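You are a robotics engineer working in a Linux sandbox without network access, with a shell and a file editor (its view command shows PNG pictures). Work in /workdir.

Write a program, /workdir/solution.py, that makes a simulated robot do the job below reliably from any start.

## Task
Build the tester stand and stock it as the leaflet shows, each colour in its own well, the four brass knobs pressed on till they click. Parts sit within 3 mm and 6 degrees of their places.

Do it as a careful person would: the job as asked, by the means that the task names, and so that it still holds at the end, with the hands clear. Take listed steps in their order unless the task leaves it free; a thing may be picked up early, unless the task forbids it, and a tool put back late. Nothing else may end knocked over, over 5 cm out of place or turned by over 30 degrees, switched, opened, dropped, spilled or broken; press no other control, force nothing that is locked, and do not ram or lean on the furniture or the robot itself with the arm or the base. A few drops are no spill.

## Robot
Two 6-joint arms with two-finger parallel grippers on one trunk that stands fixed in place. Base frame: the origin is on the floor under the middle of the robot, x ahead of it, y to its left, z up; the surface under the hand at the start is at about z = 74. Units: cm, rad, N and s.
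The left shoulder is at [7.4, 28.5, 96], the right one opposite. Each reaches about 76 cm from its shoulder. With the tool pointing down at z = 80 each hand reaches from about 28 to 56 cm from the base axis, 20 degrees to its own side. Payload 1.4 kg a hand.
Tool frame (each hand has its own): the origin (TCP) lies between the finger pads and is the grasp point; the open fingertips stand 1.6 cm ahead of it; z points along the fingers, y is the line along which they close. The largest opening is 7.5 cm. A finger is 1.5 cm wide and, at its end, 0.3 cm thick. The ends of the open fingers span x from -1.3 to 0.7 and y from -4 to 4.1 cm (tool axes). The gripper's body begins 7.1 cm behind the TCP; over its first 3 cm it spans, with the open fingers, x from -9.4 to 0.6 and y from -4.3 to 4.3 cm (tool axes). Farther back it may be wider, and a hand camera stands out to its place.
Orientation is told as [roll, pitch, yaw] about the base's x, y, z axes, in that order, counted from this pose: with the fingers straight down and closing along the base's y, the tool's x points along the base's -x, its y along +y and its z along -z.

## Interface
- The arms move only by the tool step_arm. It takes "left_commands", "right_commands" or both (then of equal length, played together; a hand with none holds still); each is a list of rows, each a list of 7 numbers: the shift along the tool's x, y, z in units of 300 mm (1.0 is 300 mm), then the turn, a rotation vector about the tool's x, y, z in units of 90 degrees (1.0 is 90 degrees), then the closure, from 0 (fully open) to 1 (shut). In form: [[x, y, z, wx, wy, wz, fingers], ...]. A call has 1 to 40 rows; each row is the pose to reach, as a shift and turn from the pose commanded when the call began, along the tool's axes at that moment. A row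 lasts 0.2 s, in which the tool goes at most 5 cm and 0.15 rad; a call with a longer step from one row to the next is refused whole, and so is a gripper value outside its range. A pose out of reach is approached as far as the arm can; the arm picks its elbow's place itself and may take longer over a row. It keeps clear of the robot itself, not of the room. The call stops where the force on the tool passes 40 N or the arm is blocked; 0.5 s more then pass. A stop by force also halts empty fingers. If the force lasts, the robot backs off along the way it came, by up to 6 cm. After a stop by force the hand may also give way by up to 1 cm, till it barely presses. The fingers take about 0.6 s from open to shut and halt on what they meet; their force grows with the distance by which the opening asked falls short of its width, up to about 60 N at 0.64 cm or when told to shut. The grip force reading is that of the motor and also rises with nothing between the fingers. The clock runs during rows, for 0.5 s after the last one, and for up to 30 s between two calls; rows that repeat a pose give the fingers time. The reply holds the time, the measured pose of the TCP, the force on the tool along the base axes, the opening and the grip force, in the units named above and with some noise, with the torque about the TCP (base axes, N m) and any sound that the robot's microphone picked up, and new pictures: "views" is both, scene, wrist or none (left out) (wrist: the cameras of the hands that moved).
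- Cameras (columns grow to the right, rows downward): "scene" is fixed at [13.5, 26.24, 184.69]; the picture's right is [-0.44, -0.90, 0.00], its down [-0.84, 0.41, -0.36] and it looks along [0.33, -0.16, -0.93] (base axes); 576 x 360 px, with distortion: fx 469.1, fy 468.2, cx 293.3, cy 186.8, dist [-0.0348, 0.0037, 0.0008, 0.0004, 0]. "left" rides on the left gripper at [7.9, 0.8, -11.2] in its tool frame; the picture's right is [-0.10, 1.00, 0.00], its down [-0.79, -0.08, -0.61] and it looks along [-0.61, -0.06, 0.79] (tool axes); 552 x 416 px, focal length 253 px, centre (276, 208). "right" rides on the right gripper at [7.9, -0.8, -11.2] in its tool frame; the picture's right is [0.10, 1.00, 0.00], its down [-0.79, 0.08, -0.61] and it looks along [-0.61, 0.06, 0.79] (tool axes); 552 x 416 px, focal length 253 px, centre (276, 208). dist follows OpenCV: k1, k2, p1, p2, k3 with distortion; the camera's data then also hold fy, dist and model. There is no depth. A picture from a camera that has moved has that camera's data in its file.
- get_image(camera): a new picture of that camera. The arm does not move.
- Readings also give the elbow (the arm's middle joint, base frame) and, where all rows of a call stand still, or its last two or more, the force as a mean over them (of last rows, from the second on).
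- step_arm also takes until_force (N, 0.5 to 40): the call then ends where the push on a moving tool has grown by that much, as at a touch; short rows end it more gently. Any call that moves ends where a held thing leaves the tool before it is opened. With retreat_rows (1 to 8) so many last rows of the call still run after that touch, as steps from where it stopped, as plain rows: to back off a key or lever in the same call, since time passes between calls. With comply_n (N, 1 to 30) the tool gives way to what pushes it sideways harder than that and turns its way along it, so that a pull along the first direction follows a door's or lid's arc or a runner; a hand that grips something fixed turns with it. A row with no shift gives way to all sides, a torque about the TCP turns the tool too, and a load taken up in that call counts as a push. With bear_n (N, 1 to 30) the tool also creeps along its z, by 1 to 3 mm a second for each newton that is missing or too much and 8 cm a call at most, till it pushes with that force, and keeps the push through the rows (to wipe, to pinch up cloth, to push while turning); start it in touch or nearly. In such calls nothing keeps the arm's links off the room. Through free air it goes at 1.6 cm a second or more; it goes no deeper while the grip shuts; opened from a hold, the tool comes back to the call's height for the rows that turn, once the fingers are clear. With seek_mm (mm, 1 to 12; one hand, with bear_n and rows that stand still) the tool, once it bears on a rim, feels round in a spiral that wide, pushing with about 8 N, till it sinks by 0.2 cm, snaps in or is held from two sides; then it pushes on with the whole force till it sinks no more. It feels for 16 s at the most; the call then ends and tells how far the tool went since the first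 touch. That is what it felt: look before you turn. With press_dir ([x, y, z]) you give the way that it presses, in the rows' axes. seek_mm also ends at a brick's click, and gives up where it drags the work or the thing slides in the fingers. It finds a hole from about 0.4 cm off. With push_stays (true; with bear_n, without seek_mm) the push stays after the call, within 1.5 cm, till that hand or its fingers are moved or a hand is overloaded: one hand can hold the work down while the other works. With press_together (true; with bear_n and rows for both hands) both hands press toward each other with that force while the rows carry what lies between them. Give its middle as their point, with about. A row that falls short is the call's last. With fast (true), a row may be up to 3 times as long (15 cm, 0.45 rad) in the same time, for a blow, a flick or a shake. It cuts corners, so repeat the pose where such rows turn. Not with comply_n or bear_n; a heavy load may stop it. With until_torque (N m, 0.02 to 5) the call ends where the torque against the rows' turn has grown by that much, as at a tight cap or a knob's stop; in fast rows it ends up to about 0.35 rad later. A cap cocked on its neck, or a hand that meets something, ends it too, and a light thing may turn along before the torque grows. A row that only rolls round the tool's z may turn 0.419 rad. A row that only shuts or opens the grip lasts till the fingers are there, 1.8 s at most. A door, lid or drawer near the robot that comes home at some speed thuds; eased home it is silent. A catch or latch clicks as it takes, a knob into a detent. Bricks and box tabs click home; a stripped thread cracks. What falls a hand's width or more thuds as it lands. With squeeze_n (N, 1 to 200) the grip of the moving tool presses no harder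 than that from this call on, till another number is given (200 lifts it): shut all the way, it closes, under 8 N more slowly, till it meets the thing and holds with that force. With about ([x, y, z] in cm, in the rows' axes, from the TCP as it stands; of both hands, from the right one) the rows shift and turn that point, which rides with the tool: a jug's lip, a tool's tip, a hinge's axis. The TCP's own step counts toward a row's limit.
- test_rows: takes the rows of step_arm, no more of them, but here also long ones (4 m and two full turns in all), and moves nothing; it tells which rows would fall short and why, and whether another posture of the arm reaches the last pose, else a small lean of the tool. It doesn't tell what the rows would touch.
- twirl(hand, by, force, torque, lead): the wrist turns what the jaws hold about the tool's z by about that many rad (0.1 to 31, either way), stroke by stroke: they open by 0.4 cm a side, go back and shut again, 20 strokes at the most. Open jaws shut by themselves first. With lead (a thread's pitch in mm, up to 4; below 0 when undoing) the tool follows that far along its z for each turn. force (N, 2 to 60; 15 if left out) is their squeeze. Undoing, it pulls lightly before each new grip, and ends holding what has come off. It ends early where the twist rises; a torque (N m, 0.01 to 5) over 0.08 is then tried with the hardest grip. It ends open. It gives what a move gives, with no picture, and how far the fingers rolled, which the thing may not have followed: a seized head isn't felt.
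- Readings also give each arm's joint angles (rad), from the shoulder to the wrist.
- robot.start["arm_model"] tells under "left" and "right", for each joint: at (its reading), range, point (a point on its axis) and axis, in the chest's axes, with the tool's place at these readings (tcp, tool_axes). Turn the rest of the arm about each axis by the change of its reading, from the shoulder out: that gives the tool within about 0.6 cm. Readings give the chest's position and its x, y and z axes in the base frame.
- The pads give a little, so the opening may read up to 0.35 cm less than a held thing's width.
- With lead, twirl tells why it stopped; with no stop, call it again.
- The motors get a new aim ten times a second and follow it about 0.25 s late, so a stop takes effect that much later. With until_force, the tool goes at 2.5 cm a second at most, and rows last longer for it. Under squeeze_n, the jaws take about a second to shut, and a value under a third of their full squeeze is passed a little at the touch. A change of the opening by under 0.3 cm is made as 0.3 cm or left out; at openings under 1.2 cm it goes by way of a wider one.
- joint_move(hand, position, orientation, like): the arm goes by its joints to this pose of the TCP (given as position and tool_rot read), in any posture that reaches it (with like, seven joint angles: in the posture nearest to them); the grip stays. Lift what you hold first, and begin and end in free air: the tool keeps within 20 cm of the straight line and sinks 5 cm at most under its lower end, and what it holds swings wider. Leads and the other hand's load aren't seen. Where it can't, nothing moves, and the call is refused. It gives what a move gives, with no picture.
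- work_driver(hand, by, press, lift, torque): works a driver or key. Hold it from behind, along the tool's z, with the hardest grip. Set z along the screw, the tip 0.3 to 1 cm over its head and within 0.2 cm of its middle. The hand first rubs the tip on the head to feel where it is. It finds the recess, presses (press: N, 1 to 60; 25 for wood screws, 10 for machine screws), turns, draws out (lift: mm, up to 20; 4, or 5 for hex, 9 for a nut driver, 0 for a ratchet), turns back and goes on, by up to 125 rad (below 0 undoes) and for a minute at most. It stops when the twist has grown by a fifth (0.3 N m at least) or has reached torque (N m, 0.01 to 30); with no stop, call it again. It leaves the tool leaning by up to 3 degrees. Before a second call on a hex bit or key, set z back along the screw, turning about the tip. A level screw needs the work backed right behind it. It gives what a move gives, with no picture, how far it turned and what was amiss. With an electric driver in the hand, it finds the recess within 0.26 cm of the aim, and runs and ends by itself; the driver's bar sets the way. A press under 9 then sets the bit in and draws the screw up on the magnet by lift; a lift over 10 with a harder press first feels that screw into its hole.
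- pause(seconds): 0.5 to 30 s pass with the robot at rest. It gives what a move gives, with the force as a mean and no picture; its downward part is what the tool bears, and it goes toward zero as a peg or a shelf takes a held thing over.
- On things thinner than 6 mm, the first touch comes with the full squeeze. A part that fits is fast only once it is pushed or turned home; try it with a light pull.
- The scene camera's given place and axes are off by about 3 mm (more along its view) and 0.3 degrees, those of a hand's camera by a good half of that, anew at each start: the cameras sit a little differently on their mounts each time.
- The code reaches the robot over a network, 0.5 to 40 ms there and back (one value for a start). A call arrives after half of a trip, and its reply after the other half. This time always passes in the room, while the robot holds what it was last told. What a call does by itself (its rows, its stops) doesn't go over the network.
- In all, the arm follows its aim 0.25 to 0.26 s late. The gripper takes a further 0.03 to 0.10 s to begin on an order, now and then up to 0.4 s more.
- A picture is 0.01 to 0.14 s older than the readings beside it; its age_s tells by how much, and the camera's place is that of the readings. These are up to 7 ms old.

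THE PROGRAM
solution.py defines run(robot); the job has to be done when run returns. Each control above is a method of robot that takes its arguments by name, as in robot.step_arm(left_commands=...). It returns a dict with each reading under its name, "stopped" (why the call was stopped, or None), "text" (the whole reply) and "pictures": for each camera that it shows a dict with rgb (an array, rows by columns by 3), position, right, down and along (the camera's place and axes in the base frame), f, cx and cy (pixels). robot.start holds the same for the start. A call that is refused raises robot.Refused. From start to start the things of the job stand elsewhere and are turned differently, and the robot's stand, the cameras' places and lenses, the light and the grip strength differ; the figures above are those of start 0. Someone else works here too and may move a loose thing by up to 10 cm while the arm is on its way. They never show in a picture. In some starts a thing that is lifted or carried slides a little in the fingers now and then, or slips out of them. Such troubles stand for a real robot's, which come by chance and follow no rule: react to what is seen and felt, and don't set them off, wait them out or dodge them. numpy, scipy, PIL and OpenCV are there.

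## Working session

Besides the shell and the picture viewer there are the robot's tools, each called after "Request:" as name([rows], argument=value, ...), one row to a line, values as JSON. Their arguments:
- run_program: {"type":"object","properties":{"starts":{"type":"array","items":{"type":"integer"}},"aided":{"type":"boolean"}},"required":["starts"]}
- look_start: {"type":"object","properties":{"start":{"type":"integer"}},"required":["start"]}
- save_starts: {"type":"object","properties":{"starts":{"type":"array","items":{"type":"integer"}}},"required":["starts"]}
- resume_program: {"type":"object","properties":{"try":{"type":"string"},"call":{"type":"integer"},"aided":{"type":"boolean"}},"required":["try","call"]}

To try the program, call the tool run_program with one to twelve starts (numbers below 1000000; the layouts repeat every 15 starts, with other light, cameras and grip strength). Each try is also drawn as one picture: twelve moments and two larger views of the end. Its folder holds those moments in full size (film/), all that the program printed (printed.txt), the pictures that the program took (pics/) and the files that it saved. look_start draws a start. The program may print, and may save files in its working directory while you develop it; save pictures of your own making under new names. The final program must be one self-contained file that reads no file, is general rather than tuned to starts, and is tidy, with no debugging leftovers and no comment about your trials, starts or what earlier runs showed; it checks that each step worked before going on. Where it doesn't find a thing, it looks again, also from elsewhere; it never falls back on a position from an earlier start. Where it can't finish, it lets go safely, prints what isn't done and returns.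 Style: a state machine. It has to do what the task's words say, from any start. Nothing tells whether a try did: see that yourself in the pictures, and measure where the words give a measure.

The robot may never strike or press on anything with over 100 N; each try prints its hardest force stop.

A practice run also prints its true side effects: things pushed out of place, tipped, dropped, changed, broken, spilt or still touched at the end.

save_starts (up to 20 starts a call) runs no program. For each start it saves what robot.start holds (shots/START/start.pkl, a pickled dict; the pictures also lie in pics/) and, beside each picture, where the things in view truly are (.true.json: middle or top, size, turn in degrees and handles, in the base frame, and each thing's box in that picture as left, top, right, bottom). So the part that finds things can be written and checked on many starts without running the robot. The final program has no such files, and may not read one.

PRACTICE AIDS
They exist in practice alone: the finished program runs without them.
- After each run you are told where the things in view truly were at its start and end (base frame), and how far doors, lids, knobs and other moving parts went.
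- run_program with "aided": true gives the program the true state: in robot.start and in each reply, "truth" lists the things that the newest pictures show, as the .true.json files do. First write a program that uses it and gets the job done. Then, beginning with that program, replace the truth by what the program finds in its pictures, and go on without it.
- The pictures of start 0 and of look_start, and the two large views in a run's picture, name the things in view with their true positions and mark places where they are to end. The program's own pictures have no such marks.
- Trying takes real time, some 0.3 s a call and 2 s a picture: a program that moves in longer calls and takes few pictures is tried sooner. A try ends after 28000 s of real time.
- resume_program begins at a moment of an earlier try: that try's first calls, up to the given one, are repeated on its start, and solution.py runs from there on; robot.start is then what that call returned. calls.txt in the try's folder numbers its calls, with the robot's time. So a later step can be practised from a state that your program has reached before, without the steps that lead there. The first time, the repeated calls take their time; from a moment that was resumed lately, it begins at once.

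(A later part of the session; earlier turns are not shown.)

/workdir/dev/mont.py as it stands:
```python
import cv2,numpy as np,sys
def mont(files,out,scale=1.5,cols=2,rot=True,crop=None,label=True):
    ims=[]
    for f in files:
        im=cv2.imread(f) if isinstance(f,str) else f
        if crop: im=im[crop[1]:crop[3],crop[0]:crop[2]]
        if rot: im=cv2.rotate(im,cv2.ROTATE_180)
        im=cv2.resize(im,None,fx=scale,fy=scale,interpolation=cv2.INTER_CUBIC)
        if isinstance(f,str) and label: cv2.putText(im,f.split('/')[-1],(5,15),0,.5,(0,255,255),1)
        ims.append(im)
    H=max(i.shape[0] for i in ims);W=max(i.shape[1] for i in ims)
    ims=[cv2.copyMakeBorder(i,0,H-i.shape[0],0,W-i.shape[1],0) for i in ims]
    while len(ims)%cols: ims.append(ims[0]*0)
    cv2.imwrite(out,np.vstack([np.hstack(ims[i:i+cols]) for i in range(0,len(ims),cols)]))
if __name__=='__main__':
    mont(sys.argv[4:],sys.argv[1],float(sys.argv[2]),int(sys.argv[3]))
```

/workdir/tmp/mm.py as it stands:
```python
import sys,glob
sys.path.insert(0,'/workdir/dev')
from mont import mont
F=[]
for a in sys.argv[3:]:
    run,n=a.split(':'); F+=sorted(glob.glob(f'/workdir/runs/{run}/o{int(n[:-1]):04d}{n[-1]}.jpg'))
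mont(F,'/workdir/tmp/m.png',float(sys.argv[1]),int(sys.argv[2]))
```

Request:
run_program(starts=[87,88,89,90,91,92,93,94,95,96,97,98], aided=true)

```text
start 87: the program ran to its end; ended at 1575 s after 798 calls; force stops 0; side effects: none; picture: runs/041_start87/film.png
truly, at the start (base frame, cm): tester stand base middle [45.1, -3.2, 75.2], turned -100.0 degrees; stepped side panel middle [69.5, 22.2, 80.2], turned -86.0 degrees; stepped side panel middle [69.8, 16.7, 80.2], turned -86.0 degrees; plain shelf middle [35.6, 29.8, 74.7], turned -116.0 degrees; slotted shelf middle [50.3, 31.7, 74.7], turned -86.0 degrees; name board middle [67.4, 32.4, 80.6], turned -86.0 degrees; pink tester middle [46.5, -31.8, 78.1], turned 97.0 degrees; purple tester middle [33.7, -23.7, 78.1], turned -104.0 degrees; red tester middle [48.6, -36.6, 78.1], turned -179.0 degrees; green tester middle [30.3, -29.6, 78.1], turned 33.0 degrees; orange tester middle [42.4, -23.7, 78.1], turned 60.0 degrees; blue tester middle [40.7, -29.6, 78.1], turned -33.0 degrees; blotter holder middle [61.8, -26.8, 78.8], turned -104.0 degrees; blotter holder middle [60.7, -31.2, 78.8], turned -104.0 degrees; blotter holder middle [59.6, -35.6, 78.8], turned -104.0 degrees; blotter holder middle [58.5, -39.9, 78.8], turned -104.0 degrees
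truly, at the end (base frame, cm): tester stand base middle [42.6, -3.4, 75.2], turned -92.0 degrees; stepped side panel middle [46.2, 9.0, 80.4], turned -92.0 degrees; stepped side panel middle [45.1, -16.0, 80.4], turned -92.0 degrees; plain shelf middle [42.7, -3.4, 80.1], turned -92.0 degrees; slotted shelf middle [48.3, -3.6, 84.5], turned -93.0 degrees; name board middle [50.2, -3.6, 90.3], turned -93.0 degrees; pink tester middle [43.0, 3.5, 84.0], turned 125.0 degrees; purple tester middle [42.7, -3.5, 84.0], turned -93.0 degrees; red tester middle [42.4, -10.5, 84.0], turned -145.0 degrees; green tester middle [47.9, 3.5, 88.4], turned 87.0 degrees; orange tester middle [47.5, -3.6, 88.4], turned 55.0 degrees; blue tester middle [47.2, -10.6, 88.4], turned -29.0 degrees; blotter holder middle [35.6, -13.1, 79.4], turned -91.0 degrees; blotter holder middle [35.7, -9.1, 79.4], turned -92.0 degrees; blotter holder middle [35.9, -5.1, 79.4], turned -92.0 degrees; blotter holder middle [36.1, -1.1, 79.4], turned -93.0 degrees
The stand is built and stocked.

start 88: the program ran to its end; ended at 1358 s after 700 calls; force stops 0; side effects: none; picture: runs/041_start88/film.png
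truly, at the start (base frame, cm): tester stand base middle [48.3, -9.6, 75.2], turned -92.0 degrees; stepped side panel middle [66.3, 19.4, 80.2], turned -69.0 degrees; stepped side panel middle [68.3, 14.3, 80.2], turned -69.0 degrees; plain shelf middle [37.5, 26.0, 74.7], turned -103.0 degrees; slotted shelf middle [49.1, 24.5, 74.7], turned -90.0 degrees; name board middle [61.2, 28.5, 80.6], turned -69.0 degrees; pink tester middle [49.0, -35.7, 78.1], turned 89.0 degrees; purple tester middle [30.2, -28.3, 78.1], turned -87.0 degrees; red tester middle [46.4, -40.9, 78.1], turned 169.0 degrees; green tester middle [32.6, -33.5, 78.1], turned -27.0 degrees; orange tester middle [50.0, -29.7, 78.1], turned 72.0 degrees; blue tester middle [40.6, -37.3, 78.1], turned -60.0 degrees; blotter holder middle [62.6, -31.8, 78.8], turned -99.0 degrees; blotter holder middle [62.0, -36.3, 78.8], turned -99.0 degrees; blotter holder middle [61.3, -40.7, 78.8], turned -99.0 degrees; blotter holder middle [60.6, -45.2, 78.8], turned -99.0 degrees
truly, at the end (base frame, cm): tester stand base middle [44.9, -10.2, 75.2], turned -78.0 degrees; stepped side panel middle [45.4, 2.7, 80.4], turned -78.0 degrees; stepped side panel middle [50.4, -21.8, 80.4], turned -79.0 degrees; plain shelf middle [45.0, -10.1, 80.1], turned -78.0 degrees; slotted shelf middle [50.5, -9.0, 84.5], turned -78.0 degrees; name board middle [52.3, -8.7, 90.3], turned -78.0 degrees; pink tester middle [43.5, -3.3, 84.0], turned 112.0 degrees; purple tester middle [44.9, -10.1, 84.0], turned 6.0 degrees; red tester middle [46.3, -16.9, 84.0], turned -152.0 degrees; green tester middle [48.4, -2.3, 88.4], turned 61.0 degrees; orange tester middle [49.8, -9.2, 88.4], turned 86.0 degrees; blue tester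 middle [51.2, -16.1, 88.4], turned -36.0 degrees; blotter holder middle [40.5, -21.2, 79.4], turned -78.0 degrees; blotter holder middle [39.6, -17.3, 79.4], turned -77.0 degrees; blotter holder middle [38.9, -13.4, 79.4], turned -78.0 degrees; blotter holder middle [38.0, -9.5, 79.4], turned -78.0 degrees
The stand is built and stocked.

start 89: the program ran to its end; ended at 1363 s after 706 calls; force stops 0; side effects: none; picture: runs/041_start89/film.png
truly, at the start (base frame, cm): tester stand base middle [51.9, 1.6, 75.2], turned -78.0 degrees; stepped side panel middle [67.3, 30.7, 80.2], turned -68.0 degrees; stepped side panel middle [69.4, 25.6, 80.2], turned -68.0 degrees; plain shelf middle [31.7, 29.2, 74.7], turned -83.0 degrees; slotted shelf middle [48.7, 37.1, 74.7], turned -91.0 degrees; name board middle [62.0, 39.7, 80.6], turned -68.0 degrees; pink tester middle [46.0, -25.5, 78.1], turned 111.0 degrees; purple tester middle [32.5, -20.4, 78.1], turned -86.0 degrees; red tester middle [46.5, -33.5, 78.1], turned 156.0 degrees; green tester middle [30.9, -29.2, 78.1], turned 28.0 degrees; orange tester middle [46.0, -19.5, 78.1], turned 57.0 degrees; blue tester middle [38.9, -19.4, 78.1], turned -72.0 degrees; blotter holder middle [57.0, -22.2, 78.8], turned -82.0 degrees; blotter holder middle [57.6, -26.6, 78.8], turned -82.0 degrees; blotter holder middle [58.2, -31.1, 78.8], turned -82.0 degrees; blotter holder middle [58.8, -35.5, 78.8], turned -82.0 degrees
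truly, at the end (base frame, cm): tester stand base middle [51.9, 1.6, 75.2], turned -78.0 degrees; stepped side panel middle [52.3, 14.5, 80.4], turned -78.0 degrees; stepped side panel middle [57.4, -10.0, 80.4], turned -78.0 degrees; plain shelf middle [52.0, 1.6, 80.1], turned -78.0 degrees; slotted shelf middle [57.4, 2.8, 84.5], turned -78.0 degrees; name board middle [59.3, 3.2, 90.3], turned -78.0 degrees; pink tester middle [50.5, 8.5, 84.0], turned 147.0 degrees; purple tester middle [52.0, 1.6, 84.0], turned -54.0 degrees; red tester middle [53.4, -5.2, 84.0], turned -170.0 degrees; green tester middle [55.4, 9.5, 88.4], turned 98.0 degrees; orange tester middle [56.8, 2.7, 88.4], turned 59.0 degrees; blue tester middle [58.2, -4.2, 88.4], turned -109.0 degrees; blotter holder middle [47.5, -9.5, 79.4], turned -77.0 degrees; blotter holder middle [46.6, -5.6, 79.4], turned -78.0 degrees; blotter holder middle [45.8, -1.7, 79.4], turned -79.0 degrees; blotter holder middle [45.0, 2.2, 79.4], turned -79.0 degrees
The stand is built and stocked.

start 90: the program ran to its end; ended at 1330 s after 674 calls; force stops 0; side effects: none; picture: runs/041_start90/film.png
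truly, at the start (base frame, cm): tester stand base middle [49.2, 1.0, 75.2], turned -96.0 degrees; stepped side panel middle [67.6, 29.9, 80.2], turned -75.0 degrees; stepped side panel middle [69.1, 24.6, 80.2], turned -75.0 degrees; plain shelf middle [32.0, 34.4, 74.7], turned -88.0 degrees; slotted shelf middle [52.0, 38.5, 74.7], turned -90.0 degrees; name board middle [63.4, 39.4, 80.6], turned -75.0 degrees; pink tester middle [46.4, -25.6, 78.1], turned 110.0 degrees; purple tester middle [37.1, -19.7, 78.1], turned -57.0 degrees; red tester middle [45.3, -32.1, 78.1], turned 172.0 degrees; green tester middle [37.8, -32.4, 78.1], turned 36.0 degrees; orange tester middle [48.3, -19.7, 78.1], turned 53.0 degrees; blue tester middle [36.7, -25.5, 78.1], turned -30.0 degrees; blotter holder middle [58.7, -21.5, 78.8], turned -91.0 degrees; blotter holder middle [58.6, -26.0, 78.8], turned -91.0 degrees; blotter holder middle [58.6, -30.5, 78.8], turned -91.0 degrees; blotter holder middle [58.5, -35.0, 78.8], turned -91.0 degrees
truly, at the end (base frame, cm): tester stand base middle [46.4, 2.8, 75.2], turned -93.0 degrees; stepped side panel middle [50.1, 15.1, 80.4], turned -93.0 degrees; stepped side panel middle [48.7, -9.8, 80.4], turned -93.0 degrees; plain shelf middle [46.5, 2.7, 80.1], turned -93.0 degrees; slotted shelf middle [52.1, 2.5, 84.5], turned -93.0 degrees; name board middle [54.0, 2.4, 90.3], turned -93.0 degrees; pink tester middle [46.9, 9.7, 84.0], turned 141.0 degrees; purple tester middle [46.5, 2.7, 84.0], turned -45.0 degrees; red tester middle [46.1, -4.3, 84.0], turned -176.0 degrees; green tester middle [51.8, 9.6, 88.4], turned 120.0 degrees; orange tester middle [51.4, 2.6, 88.4], turned 47.0 degrees; blue tester middle [51.0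, -4.4, 88.4], turned -76.0 degrees; blotter holder middle [39.2, -6.8, 79.4], turned -93.0 degrees; blotter holder middle [39.4, -2.8, 79.4], turned -93.0 degrees; blotter holder middle [39.7, 1.2, 79.4], turned -92.0 degrees; blotter holder middle [39.9, 5.1, 79.4], turned -93.0 degrees
The stand is built and stocked.

start 91: the program ran to its end; ended at 1357 s after 716 calls; force stops 0; side effects: none; picture: runs/041_start91/film.png
truly, at the start (base frame, cm): tester stand base middle [49.9, -9.6, 75.2], turned -90.0 degrees; stepped side panel middle [62.5, 21.3, 80.2], turned -102.0 degrees; stepped side panel middle [61.4, 15.9, 80.2], turned -102.0 degrees; plain shelf middle [33.6, 26.1, 74.7], turned -63.0 degrees; slotted shelf middle [49.3, 24.5, 74.7], turned -86.0 degrees; name board middle [63.1, 31.6, 80.6], turned -102.0 degrees; pink tester middle [47.2, -36.9, 78.1], turned 98.0 degrees; purple tester middle [36.3, -21.9, 78.1], turned -87.0 degrees; red tester middle [49.5, -45.6, 78.1], turned 176.0 degrees; green tester middle [32.5, -34.5, 78.1], turned 31.0 degrees; orange tester middle [34.0, -28.7, 78.1], turned 46.0 degrees; blue tester middle [27.1, -23.9, 78.1], turned -60.0 degrees; blotter holder middle [61.9, -33.2, 78.8], turned -100.0 degrees; blotter holder middle [61.2, -37.6, 78.8], turned -100.0 degrees; blotter holder middle [60.4, -42.0, 78.8], turned -100.0 degrees; blotter holder middle [59.6, -46.5, 78.8], turned -100.0 degrees
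truly, at the end (base frame, cm): tester stand base middle [47.8, -9.4, 75.2], turned -79.0 degrees; stepped side panel middle [48.4, 3.5, 80.4], turned -79.0 degrees; stepped side panel middle [53.2, -21.1, 80.4], turned -79.0 degrees; plain shelf middle [47.9, -9.4, 80.1], turned -79.0 degrees; slotted shelf middle [53.4, -8.3, 84.5], turned -79.0 degrees; name board middle [55.3, -8.0, 90.3], turned -79.0 degrees; pink tester middle [46.5, -2.5, 84.0], turned 117.0 degrees; purple tester middle [47.9, -9.4, 84.0], turned -94.0 degrees; red tester middle [49.2, -16.3, 84.0], turned -147.0 degrees; green tester middle [51.3, -1.5, 88.4], turned 127.0 degrees; orange tester middle [52.7, -8.4, 88.4], turned 124.0 degrees; blue tester middle [54.1, -15.3, 88.4], turned 31.0 degrees; blotter holder middle [43.3, -20.5, 79.4], turned -78.0 degrees; blotter holder middle [42.5, -16.6, 79.4], turned -79.0 degrees; blotter holder middle [41.7, -12.6, 79.4], turned -78.0 degrees; blotter holder middle [41.0, -8.7, 79.4], turned -78.0 degrees
The stand is built and stocked.

start 92: the program ran to its end; ended at 1314 s after 680 calls; force stops 0; side effects: none; picture: runs/041_start92/film.png
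truly, at the start (base frame, cm): tester stand base middle [46.2, 0.9, 75.2], turned -83.0 degrees; stepped side panel middle [63.9, 29.4, 80.2], turned -79.0 degrees; stepped side panel middle [65.0, 24.0, 80.2], turned -79.0 degrees; plain shelf middle [28.4, 34.0, 74.7], turned -118.0 degrees; slotted shelf middle [49.0, 36.6, 74.7], turned -90.0 degrees; name board middle [60.5, 39.2, 80.6], turned -79.0 degrees; pink tester middle [48.1, -25.4, 78.1], turned 112.0 degrees; purple tester middle [33.4, -20.3, 78.1], turned -86.0 degrees; red tester middle [51.2, -36.9, 78.1], turned -168.0 degrees; green tester middle [29.4, -32.5, 78.1], turned -13.0 degrees; orange tester middle [48.1, -19.2, 78.1], turned 75.0 degrees; blue tester middle [41.6, -22.1, 78.1], turned -40.0 degrees; blotter holder middle [61.4, -21.6, 78.8], turned -87.0 degrees; blotter holder middle [61.6, -26.1, 78.8], turned -87.0 degrees; blotter holder middle [61.9, -30.6, 78.8], turned -87.0 degrees; blotter holder middle [62.2, -35.1, 78.8], turned -87.0 degrees
truly, at the end (base frame, cm): tester stand base middle [46.2, 0.9, 75.2], turned -83.0 degrees; stepped side panel middle [47.8, 13.7, 80.4], turned -83.0 degrees; stepped side panel middle [50.6, -11.1, 80.4], turned -83.0 degrees; plain shelf middle [46.3, 0.9, 80.1], turned -83.0 degrees; slotted shelf middle [51.8, 1.6, 84.5], turned -83.0 degrees; name board middle [53.7, 1.8, 90.3], turned -83.0 degrees; pink tester middle [45.4, 7.8, 84.0], turned 150.0 degrees; purple tester middle [46.2, 0.9, 84.0], turned -125.0 degrees; red tester middle [47.1, -6.1, 84.0], turned -139.0 degrees; green tester middle [50.4, 8.4, 88.4], turned 45.0 degrees; orange tester middle [51.1, 1.5, 88.4], turned 68.0 degrees; blue tester middle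 [51.9, -5.5, 88.4], turned -41.0 degrees; blotter holder middle [40.8, -9.8, 79.4], turned -82.0 degrees; blotter holder middle [40.4, -5.8, 79.4], turned -83.0 degrees; blotter holder middle [39.9, -1.8, 79.4], turned -85.0 degrees; blotter holder middle [39.4, 2.1, 79.4], turned -83.0 degrees
The stand is built and stocked.

start 93: the program ran to its end; ended at 1446 s after 761 calls; force stops 0; side effects: none; picture: runs/041_start93/film.png
truly, at the start (base frame, cm): tester stand base middle [50.6, -7.6, 75.2], turned -92.0 degrees; stepped side panel middle [67.1, 17.4, 80.2], turned -80.0 degrees; stepped side panel middle [68.1, 12.0, 80.2], turned -80.0 degrees; plain shelf middle [34.5, 25.5, 74.7], turned -117.0 degrees; slotted shelf middle [50.6, 27.0, 74.7], turned -80.0 degrees; name board middle [63.9, 27.3, 80.6], turned -80.0 degrees; pink tester middle [48.7, -35.1, 78.1], turned 96.0 degrees; purple tester middle [34.3, -22.8, 78.1], turned -94.0 degrees; red tester middle [46.3, -42.0, 78.1], turned 165.0 degrees; green tester middle [28.6, -36.4, 78.1], turned -14.0 degrees; orange tester middle [45.6, -27.8, 78.1], turned 64.0 degrees; blue tester middle [42.9, -35.8, 78.1], turned -68.0 degrees; blotter holder middle [58.9, -32.3, 78.8], turned -88.0 degrees; blotter holder middle [59.0, -36.8, 78.8], turned -88.0 degrees; blotter holder middle [59.2, -41.3, 78.8], turned -88.0 degrees; blotter holder middle [59.3, -45.8, 78.8], turned -88.0 degrees
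truly, at the end (base frame, cm): tester stand base middle [48.4, -7.5, 75.2], turned -84.0 degrees; stepped side panel middle [50.1, 5.3, 80.4], turned -84.0 degrees; stepped side panel middle [52.7, -19.6, 80.4], turned -84.0 degrees; plain shelf middle [48.5, -7.5, 80.1], turned -84.0 degrees; slotted shelf middle [54.1, -6.8, 84.5], turned -84.0 degrees; name board middle [55.9, -6.7, 90.3], turned -84.0 degrees; pink tester middle [47.7, -0.6, 84.0], turned 141.0 degrees; purple tester middle [48.4, -7.5, 84.0], turned -95.0 degrees; red tester middle [49.2, -14.4, 84.0], turned -155.0 degrees; green tester middle [52.5, 0.0, 88.4], turned 91.0 degrees; orange tester middle [53.3, -6.9, 88.4], turned 65.0 degrees; blue tester middle [54.1, -13.8, 88.4], turned -44.0 degrees; blotter holder middle [42.9, -18.2, 79.4], turned -85.0 degrees; blotter holder middle [42.4, -14.2, 79.4], turned -84.0 degrees; blotter holder middle [42.0, -10.2, 79.4], turned -85.0 degrees; blotter holder middle [41.6, -6.2, 79.4], turned -82.0 degrees
The stand is built and stocked.

start 94: the program ran to its end; ended at 1466 s after 774 calls; force stops 0; side effects: none; picture: runs/041_start94/film.png
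truly, at the start (base frame, cm): tester stand base middle [48.7, -2.8, 75.2], turned -83.0 degrees; stepped side panel middle [70.9, 24.3, 80.2], turned -71.0 degrees; stepped side panel middle [72.8, 19.1, 80.2], turned -71.0 degrees; plain shelf middle [39.9, 32.1, 74.7], turned -99.0 degrees; slotted shelf middle [51.3, 30.6, 74.7], turned -94.0 degrees; name board middle [66.1, 33.5, 80.6], turned -71.0 degrees; pink tester middle [34.8, -23.6, 78.1], turned 103.0 degrees; purple tester middle [39.9, -24.8, 78.1], turned -84.0 degrees; red tester middle [49.3, -32.7, 78.1], turned 173.0 degrees; green tester middle [31.2, -35.2, 78.1], turned -4.0 degrees; orange tester middle [51.5, -27.0, 78.1], turned 51.0 degrees; blue tester middle [37.8, -31.7, 78.1], turned -13.0 degrees; blotter holder middle [62.0, -27.1, 78.8], turned -86.0 degrees; blotter holder middle [62.3, -31.6, 78.8], turned -86.0 degrees; blotter holder middle [62.6, -36.1, 78.8], turned -86.0 degrees; blotter holder middle [62.9, -40.6, 78.8], turned -86.0 degrees
truly, at the end (base frame, cm): tester stand base middle [45.7, -3.2, 75.2], turned -70.0 degrees; stepped side panel middle [44.1, 9.6, 80.4], turned -70.0 degrees; stepped side panel middle [52.9, -13.8, 80.4], turned -69.0 degrees; plain shelf middle [45.7, -3.1, 80.1], turned -69.0 degrees; slotted shelf middle [51.0, -1.2, 84.5], turned -70.0 degrees; name board middle [52.7, -0.5, 90.3], turned -70.0 degrees; pink tester middle [43.2, 3.4, 84.0], turned 138.0 degrees; purple tester middle [45.7, -3.2, 84.0], turned -77.0 degrees; red tester middle [48.2, -9.7, 84.0], turned -167.0 degrees; green tester middle [47.9, 5.1, 88.4], turned 104.0 degrees; orange tester middle [50.3, -1.4, 88.4], turned 75.0 degrees; blue tester middle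 [52.7, -7.9, 88.4], turned 43.0 degrees; blotter holder middle [43.0, -14.8, 79.4], turned -69.0 degrees; blotter holder middle [41.6, -11.1, 79.4], turned -69.0 degrees; blotter holder middle [40.2, -7.4, 79.4], turned -69.0 degrees; blotter holder middle [38.7, -3.6, 79.4], turned -69.0 degrees
The stand is built and stocked.

start 95: the program ran to its end; ended at 1472 s after 753 calls; force stops 0; side effects: none; picture: runs/041_start95/film.png
truly, at the start (base frame, cm): tester stand base middle [52.6, -3.5, 75.2], turned -86.0 degrees; stepped side panel middle [68.7, 24.1, 80.2], turned -67.0 degrees; stepped side panel middle [70.9, 19.0, 80.2], turned -67.0 degrees; plain shelf middle [31.6, 19.2, 74.7], turned -93.0 degrees; slotted shelf middle [49.1, 28.6, 74.7], turned -89.0 degrees; name board middle [63.3, 32.9, 80.6], turned -67.0 degrees; pink tester middle [46.8, -30.1, 78.1], turned 127.0 degrees; purple tester middle [31.4, -20.6, 78.1], turned -100.0 degrees; red tester middle [47.6, -38.5, 78.1], turned 154.0 degrees; green tester middle [37.2, -24.4, 78.1], turned 22.0 degrees; orange tester middle [46.7, -24.3, 78.1], turned 66.0 degrees; blue tester middle [31.9, -31.6, 78.1], turned -19.0 degrees; blotter holder middle [62.6, -25.7, 78.8], turned -110.0 degrees; blotter holder middle [61.0, -29.9, 78.8], turned -110.0 degrees; blotter holder middle [59.5, -34.1, 78.8], turned -110.0 degrees; blotter holder middle [58.0, -38.3, 78.8], turned -110.0 degrees
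truly, at the end (base frame, cm): tester stand base middle [50.3, -4.3, 75.2], turned -78.0 degrees; stepped side panel middle [50.6, 8.6, 80.4], turned -78.0 degrees; stepped side panel middle [56.0, -15.8, 80.4], turned -78.0 degrees; plain shelf middle [50.4, -4.2, 80.1], turned -78.0 degrees; slotted shelf middle [55.9, -3.1, 84.5], turned -78.0 degrees; name board middle [57.8, -2.7, 90.3], turned -78.0 degrees; pink tester middle [48.9, 2.6, 84.0], turned 159.0 degrees; purple tester middle [50.4, -4.2, 84.0], turned -72.0 degrees; red tester middle [51.9, -11.1, 84.0], turned -175.0 degrees; green tester middle [53.7, 3.5, 88.4], turned 77.0 degrees; orange tester middle [55.2, -3.2, 88.4], turned 81.0 degrees; blue tester middle [56.7, -10.1, 88.4], turned 78.0 degrees; blotter holder middle [46.0, -15.4, 79.4], turned -77.0 degrees; blotter holder middle [45.2, -11.5, 79.4], turned -76.0 degrees; blotter holder middle [44.3, -7.7, 79.4], turned -76.0 degrees; blotter holder middle [43.5, -3.7, 79.4], turned -79.0 degrees
The stand is built and stocked.

start 96: the program ran to its end; ended at 1420 s after 733 calls; force stops 0; side effects: none; picture: runs/041_start96/film.png
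truly, at the start (base frame, cm): tester stand base middle [45.4, -2.8, 75.2], turned -91.0 degrees; stepped side panel middle [64.0, 20.0, 80.2], turned -91.0 degrees; stepped side panel middle [63.9, 14.5, 80.2], turned -91.0 degrees; plain shelf middle [35.9, 31.2, 74.7], turned -100.0 degrees; slotted shelf middle [51.8, 34.0, 74.7], turned -87.0 degrees; name board middle [62.6, 30.3, 80.6], turned -91.0 degrees; pink tester middle [47.0, -29.7, 78.1], turned 108.0 degrees; purple tester middle [33.3, -22.3, 78.1], turned -101.0 degrees; red tester middle [45.7, -38.5, 78.1], turned 172.0 degrees; green tester middle [33.6, -38.2, 78.1], turned -11.0 degrees; orange tester middle [40.7, -24.4, 78.1], turned 84.0 degrees; blue tester middle [40.0, -30.4, 78.1], turned -36.0 degrees; blotter holder middle [58.2, -26.8, 78.8], turned -79.0 degrees; blotter holder middle [59.0, -31.3, 78.8], turned -79.0 degrees; blotter holder middle [59.9, -35.7, 78.8], turned -79.0 degrees; blotter holder middle [60.8, -40.1, 78.8], turned -79.0 degrees
truly, at the end (base frame, cm): tester stand base middle [45.4, -2.8, 75.2], turned -91.0 degrees; stepped side panel middle [48.7, 9.7, 80.4], turned -91.0 degrees; stepped side panel middle [48.2, -15.3, 80.4], turned -91.0 degrees; plain shelf middle [45.5, -2.8, 80.1], turned -91.0 degrees; slotted shelf middle [51.1, -2.8, 84.5], turned -91.0 degrees; name board middle [52.5, -2.9, 90.3], turned -91.0 degrees; pink tester middle [45.6, 4.2, 84.0], turned 133.0 degrees; purple tester middle [45.5, -2.7, 84.0], turned -107.0 degrees; red tester middle [45.3, -9.8, 84.0], turned -169.0 degrees; green tester middle [50.5, 4.2, 88.4], turned 81.0 degrees; orange tester middle [50.4, -2.8, 88.4], turned 57.0 degrees; blue tester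 middle [50.2, -9.8, 88.4], turned -32.0 degrees; blotter holder middle [38.6, -12.6, 79.4], turned -91.0 degrees; blotter holder middle [38.7, -8.7, 79.4], turned -90.0 degrees; blotter holder middle [38.8, -4.7, 79.4], turned -94.0 degrees; blotter holder middle [38.8, -0.7, 79.4], turned -90.0 degrees
The stand is built and stocked.

start 97: the program ran to its end; ended at 1419 s after 746 calls; force stops 0; side effects: none; picture: runs/041_start97/film.png
truly, at the start (base frame, cm): tester stand base middle [46.2, 0.6, 75.2], turned -95.0 degrees; stepped side panel middle [68.5, 28.6, 80.2], turned -93.0 degrees; stepped side panel middle [68.2, 23.1, 80.2], turned -93.0 degrees; plain shelf middle [36.3, 38.0, 74.7], turned -113.0 degrees; slotted shelf middle [54.2, 37.6, 74.7], turned -100.0 degrees; name board middle [67.5, 39.0, 80.6], turned -93.0 degrees; pink tester middle [47.4, -25.8, 78.1], turned 106.0 degrees; purple tester middle [34.4, -20.6, 78.1], turned -75.0 degrees; red tester middle [47.8, -31.9, 78.1], turned 162.0 degrees; green tester middle [29.2, -29.1, 78.1], turned 6.0 degrees; orange tester middle [43.6, -19.4, 78.1], turned 89.0 degrees; blue tester middle [41.7, -30.2, 78.1], turned -40.0 degrees; blotter holder middle [58.5, -20.5, 78.8], turned -81.0 degrees; blotter holder middle [59.2, -24.9, 78.8], turned -81.0 degrees; blotter holder middle [59.9, -29.4, 78.8], turned -81.0 degrees; blotter holder middle [60.6, -33.8, 78.8], turned -81.0 degrees
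truly, at the end (base frame, cm): tester stand base middle [43.7, 0.6, 75.2], turned -87.0 degrees; stepped side panel middle [46.2, 13.3, 80.4], turned -87.0 degrees; stepped side panel middle [47.3, -11.7, 80.4], turned -87.0 degrees; plain shelf middle [43.8, 0.7, 80.1], turned -87.0 degrees; slotted shelf middle [49.4, 0.9, 84.5], turned -87.0 degrees; name board middle [51.3, 0.9, 90.3], turned -87.0 degrees; pink tester middle [43.5, 7.6, 84.0], turned 141.0 degrees; purple tester middle [43.8, 0.6, 84.0], turned -89.0 degrees; red tester middle [44.1, -6.4, 84.0], turned -175.0 degrees; green tester middle [48.5, 7.8, 88.4], turned 62.0 degrees; orange tester middle [48.7, 0.8, 88.4], turned 83.0 degrees; blue tester middle [49.0, -6.2, 88.4], turned -30.0 degrees; blotter holder middle [37.6, -9.7, 79.4], turned -87.0 degrees; blotter holder middle [37.4, -5.7, 79.4], turned -88.0 degrees; blotter holder middle [37.3, -1.7, 79.4], turned -90.0 degrees; blotter holder middle [37.0, 2.3, 79.4], turned -88.0 degrees
The stand is built and stocked.

start 98: the program ran to its end; ended at 1378 s after 707 calls; force stops 0; side effects: none; picture: runs/041_start98/film.png
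truly, at the start (base frame, cm): tester stand base middle [47.0, -8.1, 75.2], turned -87.0 degrees; stepped side panel middle [65.0, 20.3, 80.2], turned -77.0 degrees; stepped side panel middle [66.3, 14.9, 80.2], turned -77.0 degrees; plain shelf middle [34.5, 26.2, 74.7], turned -99.0 degrees; slotted shelf middle [48.3, 27.9, 74.7], turned -91.0 degrees; name board middle [61.3, 30.0, 80.6], turned -77.0 degrees; pink tester middle [48.9, -35.4, 78.1], turned 99.0 degrees; purple tester middle [32.1, -23.4, 78.1], turned -58.0 degrees; red tester middle [48.7, -41.5, 78.1], turned -162.0 degrees; green tester middle [28.0, -32.1, 78.1], turned 39.0 degrees; orange tester middle [41.7, -28.1, 78.1], turned 82.0 degrees; blue tester middle [39.5, -35.4, 78.1], turned -34.0 degrees; blotter holder middle [62.3, -29.3, 78.8], turned -85.0 degrees; blotter holder middle [62.6, -33.8, 78.8], turned -85.0 degrees; blotter holder middle [63.0, -38.2, 78.8], turned -85.0 degrees; blotter holder middle [63.4, -42.7, 78.8], turned -85.0 degrees
truly, at the end (base frame, cm): tester stand base middle [47.0, -8.1, 75.2], turned -87.0 degrees; stepped side panel middle [49.3, 4.6, 80.4], turned -87.0 degrees; stepped side panel middle [50.7, -20.4, 80.4], turned -87.0 degrees; plain shelf middle [47.1, -8.1, 80.1], turned -87.0 degrees; slotted shelf middle [52.7, -7.7, 84.5], turned -87.0 degrees; name board middle [54.6, -7.6, 90.3], turned -87.0 degrees; pink tester middle [46.7, -1.2, 84.0], turned 138.0 degrees; purple tester middle [47.0, -8.1, 84.0], turned -127.0 degrees; red tester middle [47.4, -15.1, 84.0], turned -130.0 degrees; green tester middle [51.6, -0.8, 88.4], turned 96.0 degrees; orange tester middle [52.0, -7.7, 88.4], turned 77.0 degrees; blue tester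 middle [52.4, -14.8, 88.4], turned -35.0 degrees; blotter holder middle [40.9, -18.5, 79.4], turned -87.0 degrees; blotter holder middle [40.7, -14.5, 79.4], turned -87.0 degrees; blotter holder middle [40.5, -10.5, 79.4], turned -86.0 degrees; blotter holder middle [40.3, -6.5, 79.4], turned -85.0 degrees
The stand is built and stocked.
```

```bash
cd /workdir; python3 dev/fin.py 041 2>&1 | cut -c1-250 | head -30; grep -h TROUBLE runs/041_*/log.txt | sed 's/.*TROUBLE //' | sed -E 's/(green|orange|blue|pink|purple|red) tester/tester/' | cut -c1-70 | sort | uniq -c | sort -rn; sed -n '/INSPECT/,$p' runs/041_start96/log.txt | cut -c1-230
```

```text
start87 side p 2/0 1/0 | plain  1/0 | slotte 0/0 | name b 1/0 | holder 1/0 1/0 1/0 1/0 | jar - | tester 1/0 1/0 2/0 1/0 1/0 1/0 | knob - - - -
start88 side p 2/0 0/0 | plain  1/0 | slotte 0/0 | name b 1/0 | holder 2/0 2/0 1/0 1/0 | jar - | tester 0/0 1/0 1/0 1/0 2/0 2/0 | knob - - - -
start89 side p 1/0 0/0 | plain  1/0 | slotte 1/0 | name b 1/0 | holder 1/0 1/0 1/0 0/0 | jar - | tester 0/0 1/0 1/0 1/0 1/0 1/0 | knob - - - -
start90 side p 1/0 1/0 | plain  1/0 | slotte 0/0 | name b 1/0 | holder 1/0 1/0 1/0 0/0 | jar - | tester 1/0 1/0 1/0 1/0 1/0 1/0 | knob - - - -
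start91 side p 1/0 1/0 | plain  1/0 | slotte 0/0 | name b 1/0 | holder 1/0 1/0 0/0 1/0 | jar - | tester 1/0 1/0 0/0 1/0 1/0 1/0 | knob - - - -
start92 side p 1/0 1/0 | plain  1/0 | slotte 1/0 | name b 1/0 | holder 1/0 1/0 1/0 0/0 | jar - | tester 1/0 1/0 2/0 1/0 2/0 1/0 | knob - - - -
start93 side p 1/0 0/0 | plain  1/0 | slotte 1/0 | name b 1/0 | holder 1/0 1/0 0/0 0/0 | jar - | tester 2/0 1/0 1/0 1/0 2/0 1/0 | knob - - - -
start94 side p 1/0 2/0 | plain  1/0 | slotte 1/0 | name b 2/0 | holder 1/0 1/0 1/0 1/0 | jar - | tester 1/0 1/0 2/0 2/0 2/0 0/0 | knob - - - -
start95 side p 1/0 2/0 | plain  1/0 | slotte 0/0 | name b 1/0 | holder 1/0 1/0 1/0 1/0 | jar - | tester 1/0 1/0 0/0 1/0 1/0 0/0 | knob - - - -
start96 side p 1/0 1/0 | plain  1/0 | slotte 1/0 | name b 6/5 | holder 1/0 0/0 0/0 0/0 | jar 2/0 | tester 1/0 1/0 1/0 1/0 1/0 1/0 | knob - - 2/0 1/0
start97 side p 2/0 1/0 | plain  1/0 | slotte 0/0 | name b 1/0 | holder 0/0 0/0 1/0 0/0 | jar - | tester 2/0 1/0 1/0 0/0 1/0 1/0 | knob - - - -
start98 side p 1/0 1/0 | plain  1/0 | slotte 1/0 | name b 1/0 | holder 1/0 1/0 1/0 1/0 | jar - | tester 1/0 1/0 0/0 1/0 2/0 1/0 | knob - - - -
      5 something is in the way of the left hand
      2 the name board didn't go in
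      2 the blotter holder didn't go in
      1 the tester didn't go in
      1 the right arm stopped in row 2 (right hand): the arm was blocked; the 
      1 can't line up the side panel
      1 can't line up the plain shelf
== c689 t1328 INSPECT  (0)
  c690 1334.0 r travel.follow n24 dq[ -816 -1076   796   218  -216  -993] p[ 28.89 -30.15 101.16] w6.14 F[4.1, 1.5, 2.7] 
  c691 1338.9 l travel.follow n22 dq[-1022  -932  -145   557 -1210 -1982] p[ 22.    14.16 103.32] w7.49 F[1.0, -0.5, 2.4] 
   pic c692 l: base 0.86/2368/3.1
  c693 1343.3 r travel.follow n12 dq[ 551  -81  369 -713   86  119] p[ 32.32 -14.75  95.76] w7.46 F[4.3, 1.1, 2.1] 
== c694 t1344 STRAIGHTEN  (0)
  c695 1349.9 l travel.follow n23 dq[  617  1442 -1357    51  1091  1476] p[52.93 -1.03 99.84] w3.58 F[-10.6, 3.0, -4.2] 
   pic c696 l: base 0.75/604/4.0; name bo 0.86/99/1.7 [-0.2 -0.1  0.7  0.2  4.9 -0. ]
      true [ 8.1   0.04 16.3 ] z[84.1, 96.6] yaw0 est [ 8.13 -0.02 16.34] yaw-0.2
  c697 1353.1 l straight.follow n8 dq[ -32   41  118 -175    3  -43] p[53.38 -2.9  95.27] w3.58 F[0.3, 1.8, 0.7] 
  c698 app 045 left[-4  2  1 -6 -2 -7] [-0.5 -1.8 -1.3] drift[-2 -7  6 -3  6 -1]
  c699 app 0345 left[ 2 -2  1  1  0 -2] [0.1 1.  0.7] drift[-1 -7  6 -3  6 -1]
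   pic c700 l: name bo 0.87/84/1.0 [-0.1  0.   0.1  0.1 -0.1  0.2]
      true [ 8.1   0.04 16.3 ] z[84.1, 96.6] yaw0 est [ 8.12 -0.02 16.34] yaw-0.1
     miss 0.6 [-0.  -0.  -0.8 -0.1 -1.  -0.2] h-0.05
  c701 1360.5 l straighten.rest n10 dq[-2 -1  3 -4  1  0] p[53.38 -3.22 95.01] w0.61 F[0.3, -0.8, -0.3] 
  c702 1361.2 l let_go.rest n1 dq[-2  2  7  2  0 -1] p[53.26 -3.15 94.72] w0.61 F[6.9, -3.2, 1.5] 
  c703 1362.3 l let_go.rest n3 dq[-1  2  4 -2 -1 -1] p[53.2  -3.12 94.49] w3.58 F[3.7, -1.2, 0.2] 
  c704 1364.7 l straight.follow n9 dq[  41   42 -274  279   20   50] p[52.98 -1.18 99.25] w3.58 F[-9.7, 3.9, -3.1] 
  c705 1366.2 l travel.follow n5 dq[ 15 -41  43 -41  20   0] p[ 53.37  -0.84 100.39] w3.58 F[9.0, -3.1, 2.9] 
   pic c706 l: !base 0.49/539/5.0; !base 0.67/572/2.7; tray 0.97/107/3.9; name bo 0.68/104/2.0 [ 1.4  0.1  0.7  0.1 -7.1 -0.3]
      true [ 7.2   0.03 16.3 ] z[84.1, 96.6] yaw0 est [ 7.39 -0.02 16.36] yaw-0.1
  c707 1369.5 l straight.follow n8 dq[ -42  -18  269 -280  -17  -65] p[53.45 -2.92 94.74] w3.58 F[5.2, -1.1, 2.5] 
  c708 app 012345 left[-4  3 -1  0 -4 -5] [-1.1 -1.5 -1.4] drift[-1 -7  5 -3  6 -2]
   pic c709 l: name bo 0.76/90/3.2 [-0.5  0.1  0.5 -0.1 -1.   0. ]
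      true [ 7.2   0.03 16.3 ] z[84.1, 96.6] yaw0 est [ 7.29 -0.01 16.37] yaw-0.1
     miss 1.7 [ 2.1 -1.6 -0.   0.3  0.3 -0.4] h0.16
  c710 1374.9 l straighten.rest n10 dq[-3  5 -1  5 -1 -2] p[53.47 -3.24 95.05] w0.61 F[7.2, -2.9, 2.6] 
  c711 1375.8 l let_go.rest n1 dq[-1  3 12 -3  0 -1] p[53.32 -3.15 94.57] w0.61 F[5.6, -2.4, 0.5] 
  c712 1377.0 l let_go.rest n3 dq[  0   1  12 -11   5   0] p[53.28 -3.2  94.23] w3.58 F[-2.5, 0.3, -1.9] 
  c713 1379.3 l straight.follow n9 dq[  42   27 -252  266   22   54] p[53.22 -1.2  99.2 ] w3.58 F[-9.5, 2.1, -3.4] 
  c714 1380.8 l travel.follow n5 dq[  7  -9 -24  20  -4   4] p[ 53.33  -0.85 100.15] w3.58 F[-0.3, -0.5, -3.6] 
   pic c715 l: !base 0.73/513/6.3; base 0.73/518/3.7; tray 0.96/130/3.3; name bo 0.93/106/1.3 [ 0.4  0.7  1.   0.2 -1.6  0.2]
      true [ 7.1   0.02 16.3 ] z[84.1, 96.6] yaw0 est [ 7.13 -0.02 16.36] yaw-0.1
  c716 1384.1 l straight.follow n8 dq[ -40    4  166 -206  -12  -40] p[53.72 -2.92 95.88] w3.58 F[0.5, 1.1, 2.1] 
  c717 app 012345 left[ -6  12 -20   8  -5   0] [-0.1 -3.1 -0.8] drift[-1 -5  3 -1  5 -1]
  c718 app 0345 left[ 1 -5 -7 -4  4 -3] [ 1.6 -0.9  5.2] drift[-1 -5  3 -1  6 -2]
  c719 app 0345 left[ 2 -4  4  2  4  5] [-0.5  1.1  0.7] drift[ 0 -5  3 -1  7 -1]
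   pic c720 l: name bo 0.97/65/1.0 [-0.1 -0.2  0.  -0.  -0.3 -0.1]
      true [ 7.1   0.02 16.3 ] z[84.1, 96.6] yaw0 est [ 7.12 -0.02 16.36] yaw-0.2
     miss 2.7 [ 1.2 -2.6 -2.8 -0.5  1.3  0. ] h-0.08
  c721 app 012345 left[ -2 -12  23   7  -8  -1] [-4.9  2.6 -2.5] drift[-1 -7  5  1  5 -1]
  c722 app 3 left[ 2 -4 -9  5  1 -1] [1.  0.4 4.6] drift[-1 -7  5  2  5 -1]
  c723 app 123 left[ 1 11 -7 12  1  1] [-1.   0.7 -4.4] drift[-1 -5  3  5  5 -1]
  c724 app 123 left[ 2 -6 12  1 -1 -1] [-1.3  2.1 -0.9] drift[-1 -6  5  5  5 -1]
  c725 app 3 left[  0   7   6 -13   1   2] [ 1.4 -1.1 -4.5] drift[-1 -6  5  2  5 -1]
  c726 app 123 left[  1   3 -12   7   0   1] [0.9 0.  2. ] drift[-1 -5  3  4  5 -1]
   pic c727 l: name bo 0.97/69/0.9 [-0.1 -0.3 -0.  -0.1 -0.1 -0.1]
      true [ 7.1   0.02 16.3 ] z[84.1, 96.6] yaw0 est [ 7.12 -0.02 16.36] yaw-0.2
     miss 0.9 [ 0.8 -1.   0.   0.   0.5 -0.2] h0.06
  c728 1406.1 l straighten.rest n10 dq[2 5 3 2 2 1] p[53.59 -3.23 94.83] w0.61 F[7.3, -2.9, 3.1] 
  c729 1406.9 l let_go.rest n1 dq[ 0 -1 22 -9 -1  1] p[53.38 -3.11 94.18] w0.61 F[-3.7, 1.5, -2.2] 
  c730 1408.0 l let_go.rest n3 dq[ 0  5 -2 -4  8  0] p[53.4  -3.25 94.15] w3.58 F[7.4, -2.9, 2.4] 
  c731 1410.3 l straight.follow n9 dq[  44   20 -236  263   21   57] p[53.3  -0.99 99.03] w3.58 F[-10.0, 3.3, -3.4] 
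== c731 t1410 FINISH  (0)
  c732 1416.8 l travel.follow n29 dq[  452 -1151  1246   138  -795  -967] p[ 28.73  29.89 100.92] w7.49 F[4.0, 0.6, 3.1] 
  c733 1419.5 r travel.follow n11 dq[-532   86 -367  707  -79 -106] p[ 28.76 -29.71 100.9 ] w7.46 F[-4.6, 1.0, -2.6] 
== end c733 t1420
```

```bash
cd /workdir; for d in runs/041_* runs/035_* runs/034_*; do echo -n "${d#runs/}: "; sed -n '/STRAIGHTEN/,$p' $d/log.txt | awk '/true \[/{gsub(/\[/," "); printf "%s ", $2} /straighten.rest|straighten.shut/{printf "| "} /TROUBLE/{printf "T "}'; echo; done; python3 tmp/mm.py 0.5 3 041_start96:696l 041_start96:700l 041_start96:706l 041_start96:709l 041_start96:720l 041_start96:727l
```

```text
041_start87: 8.01 8.01 | 7.6 
041_start88: 8.06 8.06 | 7.55 
041_start89: 7.57 
041_start90: 7.61 
041_start91: 8.14 8.14 | 7.63 
041_start92: 7.55 
041_start93: 8.06 8.05 | 7.54 
041_start94: 8.04 8.04 | 7.5 
041_start95: 8.08 8.08 | 7.67 
041_start96: 8.1 8.1 | 7.2 7.2 | 7.1 7.1 7.1 | 
041_start97: 7.61 
041_start98: 7.62 
035_start63: 8.04 8.04 | 7.53 
035_start64: 7.54 
035_start65: 8.08 8.08 | 7.67 
035_start66: 8.1 8.1 | 7.3 
035_start67: 8.01 8.01 | 7.61 
035_start68: 8.09 8.09 | 7.58 
035_start69: 7.61 
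035_start70: 8.2 8.2 | 8. 8. | 7.5 7.5 | 
035_start71: 8.04 8.04 | 7.63 
035_start72: 7.6 
035_start73: 7.74 
035_start74: 7.65 
034_start51: 7.1 7.1 | 7.6 
034_start52: 7.67 
034_start53: 8.02 8.02 | 7.31 7.31 | 7.62 
034_start54: 8.12 8.12 | 7.72 
034_start55: 7.73 
034_start56: 7.65 
034_start57: 7.71 
034_start58: 7.6 
034_start59: 7.55 
034_start60: 8.11 8.11 | 8.11 8.11 | 7.61 T 7.61 
034_start61: 8.1 8.1 | 7.56 
034_start62: 8.16 8.16 | 7.65 
```

View /workdir/tmp/m.png

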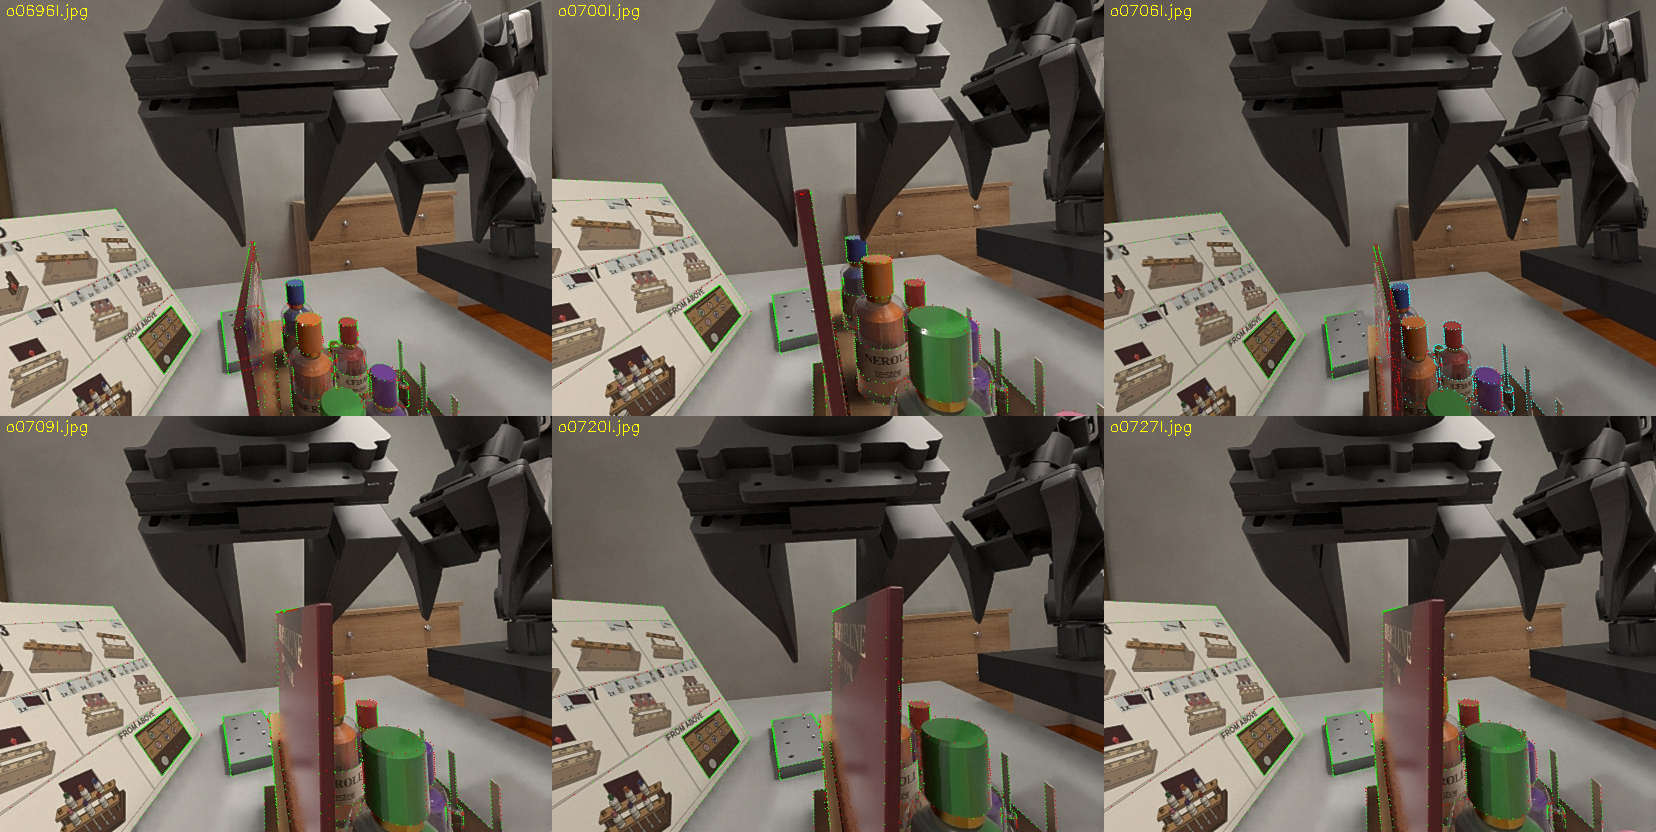

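```bash
cd /workdir; grep -H TROUBLE runs/041_*/log.txt | cut -c1-170; f=$(grep -l "something is in the way" runs/041_*/log.txt | head -1); echo $f; grep -B14 -m2 "TROUBLE something is in the way" $f | cut -c1-200
```

```text
runs/041_start87/log.txt:== c387 t766 RECOVER green tester (11) TROUBLE something is in the way of the left hand
runs/041_start87/log.txt:== c400 t798 RECOVER green tester (11) TROUBLE something is in the way of the left hand
runs/041_start87/log.txt:== c413 t829 RECOVER green tester (11) TROUBLE something is in the way of the left hand
runs/041_start87/log.txt:== c426 t860 RECOVER green tester (11) TROUBLE something is in the way of the left hand
runs/041_start87/log.txt:== c623 t1233 RECOVER red tester (6) TROUBLE the red tester didn't go in
runs/041_start88/log.txt:== c78 t182 RECOVER side panel (20) TROUBLE can't line up the side panel
runs/041_start89/log.txt:== c223 t438 RECOVER knob (16) TROUBLE the right arm stopped in row 2 (right hand): the arm was blocked; the commanded pose is now the measured o
runs/041_start92/log.txt:== c304 t583 RECOVER name board (12) TROUBLE something is in the way of the left hand
runs/041_start93/log.txt:== c693 t1316 RECOVER blotter holder (2) TROUBLE the blotter holder didn't go in
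runs/041_start94/log.txt:== c138 t310 RECOVER plain shelf (18) TROUBLE can't line up the plain shelf
runs/041_start95/log.txt:== c396 t770 RECOVER name board (12) TROUBLE the name board didn't go in
runs/041_start96/log.txt:== c342 t669 RECOVER name board (12) TROUBLE the name board didn't go in
runs/041_start97/log.txt:== c659 t1238 RECOVER blotter holder (3) TROUBLE the blotter holder didn't go in
runs/041_start87/log.txt
== c379 t746 RELEASE name board (12)
  c380 747.3 l let_go.rest n1 dq[-2  2 -5  6 -1  1] p[50.43 -3.37 93.7 ] w0.3 F[3.1, -0.2, 0.6] 
  c381 748.4 l let_go.rest n3 dq[-1  0  1 -2  0 -1] p[50.4  -3.4  93.68] w3.61 F[2.8, -1.3, 0.4] 
  c382 750.7 l straight.follow n9 dq[  45  -27 -141  229   24   67] p[50.19 -1.03 98.03] w3.61 F[1.2, -1.2, -3.1] 
   pic c383 l: name bo 0.95/110/1.3 [-0.5 -0.6  0.5 -0.2  4.  -0.2]; slotted 0.78/81/0.9 [-0.4  0.1 -0.3 -0.1 -0.1  0.1]
   pic c383 r: name bo 0.98/42/1.2 [-0.1  0.3 -0.7  0.2  0.1  0.1]; slotted 0.89/269/0.4 [ 0.2 -0.   0.1  0.  -0.1 -0. ]
      true [ 8.01 -0.02 16.3 ] z[84.1, 96.6] yaw0 est [ 8.12  0.03 16.33] yaw-0.1
     error name board [ 0.   0.3 -0.2  0.2  4.7  0.2] [0.04 4.7 ]
== c383 t752 PLAN green tester (11)
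     left cost 2.6 pinch [-2.   -8.92  2.1 ] pitch 52 cpu 0.2 shove rack [ 26.6 -32.6   0.    0.   -0.  -24.1]
== c383 t752 SHOVE green tester (11)
  c384 761.1 l travel.follow n38 dq[  125   226   335  -837 -1445 -1508] p[65.25 19.83 80.33] w4.83 F[-8.3, 2.7, 2.9] 
   pic c385 l: rack 0.92/251/1.1 [ 0.2 -0.7  0.4 -0.  -0.4  0.2]
  c386 764.0 l straight.follow n7 dq[ 16 122 -99 -59  -2  22] p[67.27 20.04 77.5 ] w4.83 F[-8.5, 2.1, 3.7] 
== c387 t766 RECOVER green tester (11) TROUBLE something is in the way of the left hand
  c388 766.6 l let_go.rest n1 dq[-1 -1 -2  1 -4 -1] p[67.74 20.38 77.56] w4.83 F[-1.7, 0.0, 0.6] 
  c389 767.8 l let_go.rest n3 dq[-2  0 -1  1  0  0] p[67.76 20.37 77.59] w4.83 F[-0.1, 0.0, -1.7] 
  c390 769.7 l straight.follow n7 dq[ -24 -140  105   50  -11  -25] p[65.92 19.62 81.4 ] w4.83 F[8.7, -0.8, -2.4] 
== c390 t770 SURVEY green tester (11)
  c391 775.5 l travel.follow n24 dq[  296 -1182   606  1133   580   554] p[ 28.87  29.75 101.13] w7.49 F[3.8, -0.7, 2.2] 
  c392 779.8 r travel.follow n19 dq[-943 -531   56  707 -779 -978] p[ 29.08 -29.81 100.88] w7.45 F[4.4, 1.1, 2.9] 
  c394 783.9 l travel.follow n10 dq[   1  243  -50 -460    3   -9] p[41.82 29.89 97.92] w7.49 F[-5.7, -0.7, -2.0] 
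  c395 786.4 r travel.follow n10 dq[ -12  244  -53 -451  -11  -13] p[ 41.8  -29.88  97.65] w7.45 F[-5.4, 1.2, -1.9] 
== c396 t787 PLAN green tester (11)
     left cost 2.7 pinch [-2.   -8.92  2.1 ] pitch 52 cpu 0.2 shove rack [ 26.6 -32.6   0.    0.   -0.  -24.1]
== c396 t787 SHOVE green tester (11)
  c397 792.9 l travel.follow n20 dq[-293  961 -574 -640 -579 -556] p[65.59 19.94 80.45] w4.9 F[-6.6, 3.0, 0.9] 
   pic c398 l: rack 0.94/251/1.2 [ 0.6 -0.8  0.3  0.  -0.3  0.4]
  c399 795.7 l straight.follow n7 dq[ 15 117 -87 -64  14  29] p[67.43 19.97 77.52] w4.9 F[-8.4, 1.4, 3.2] 
== c400 t798 RECOVER green tester (11) TROUBLE something is in the way of the left hand
```

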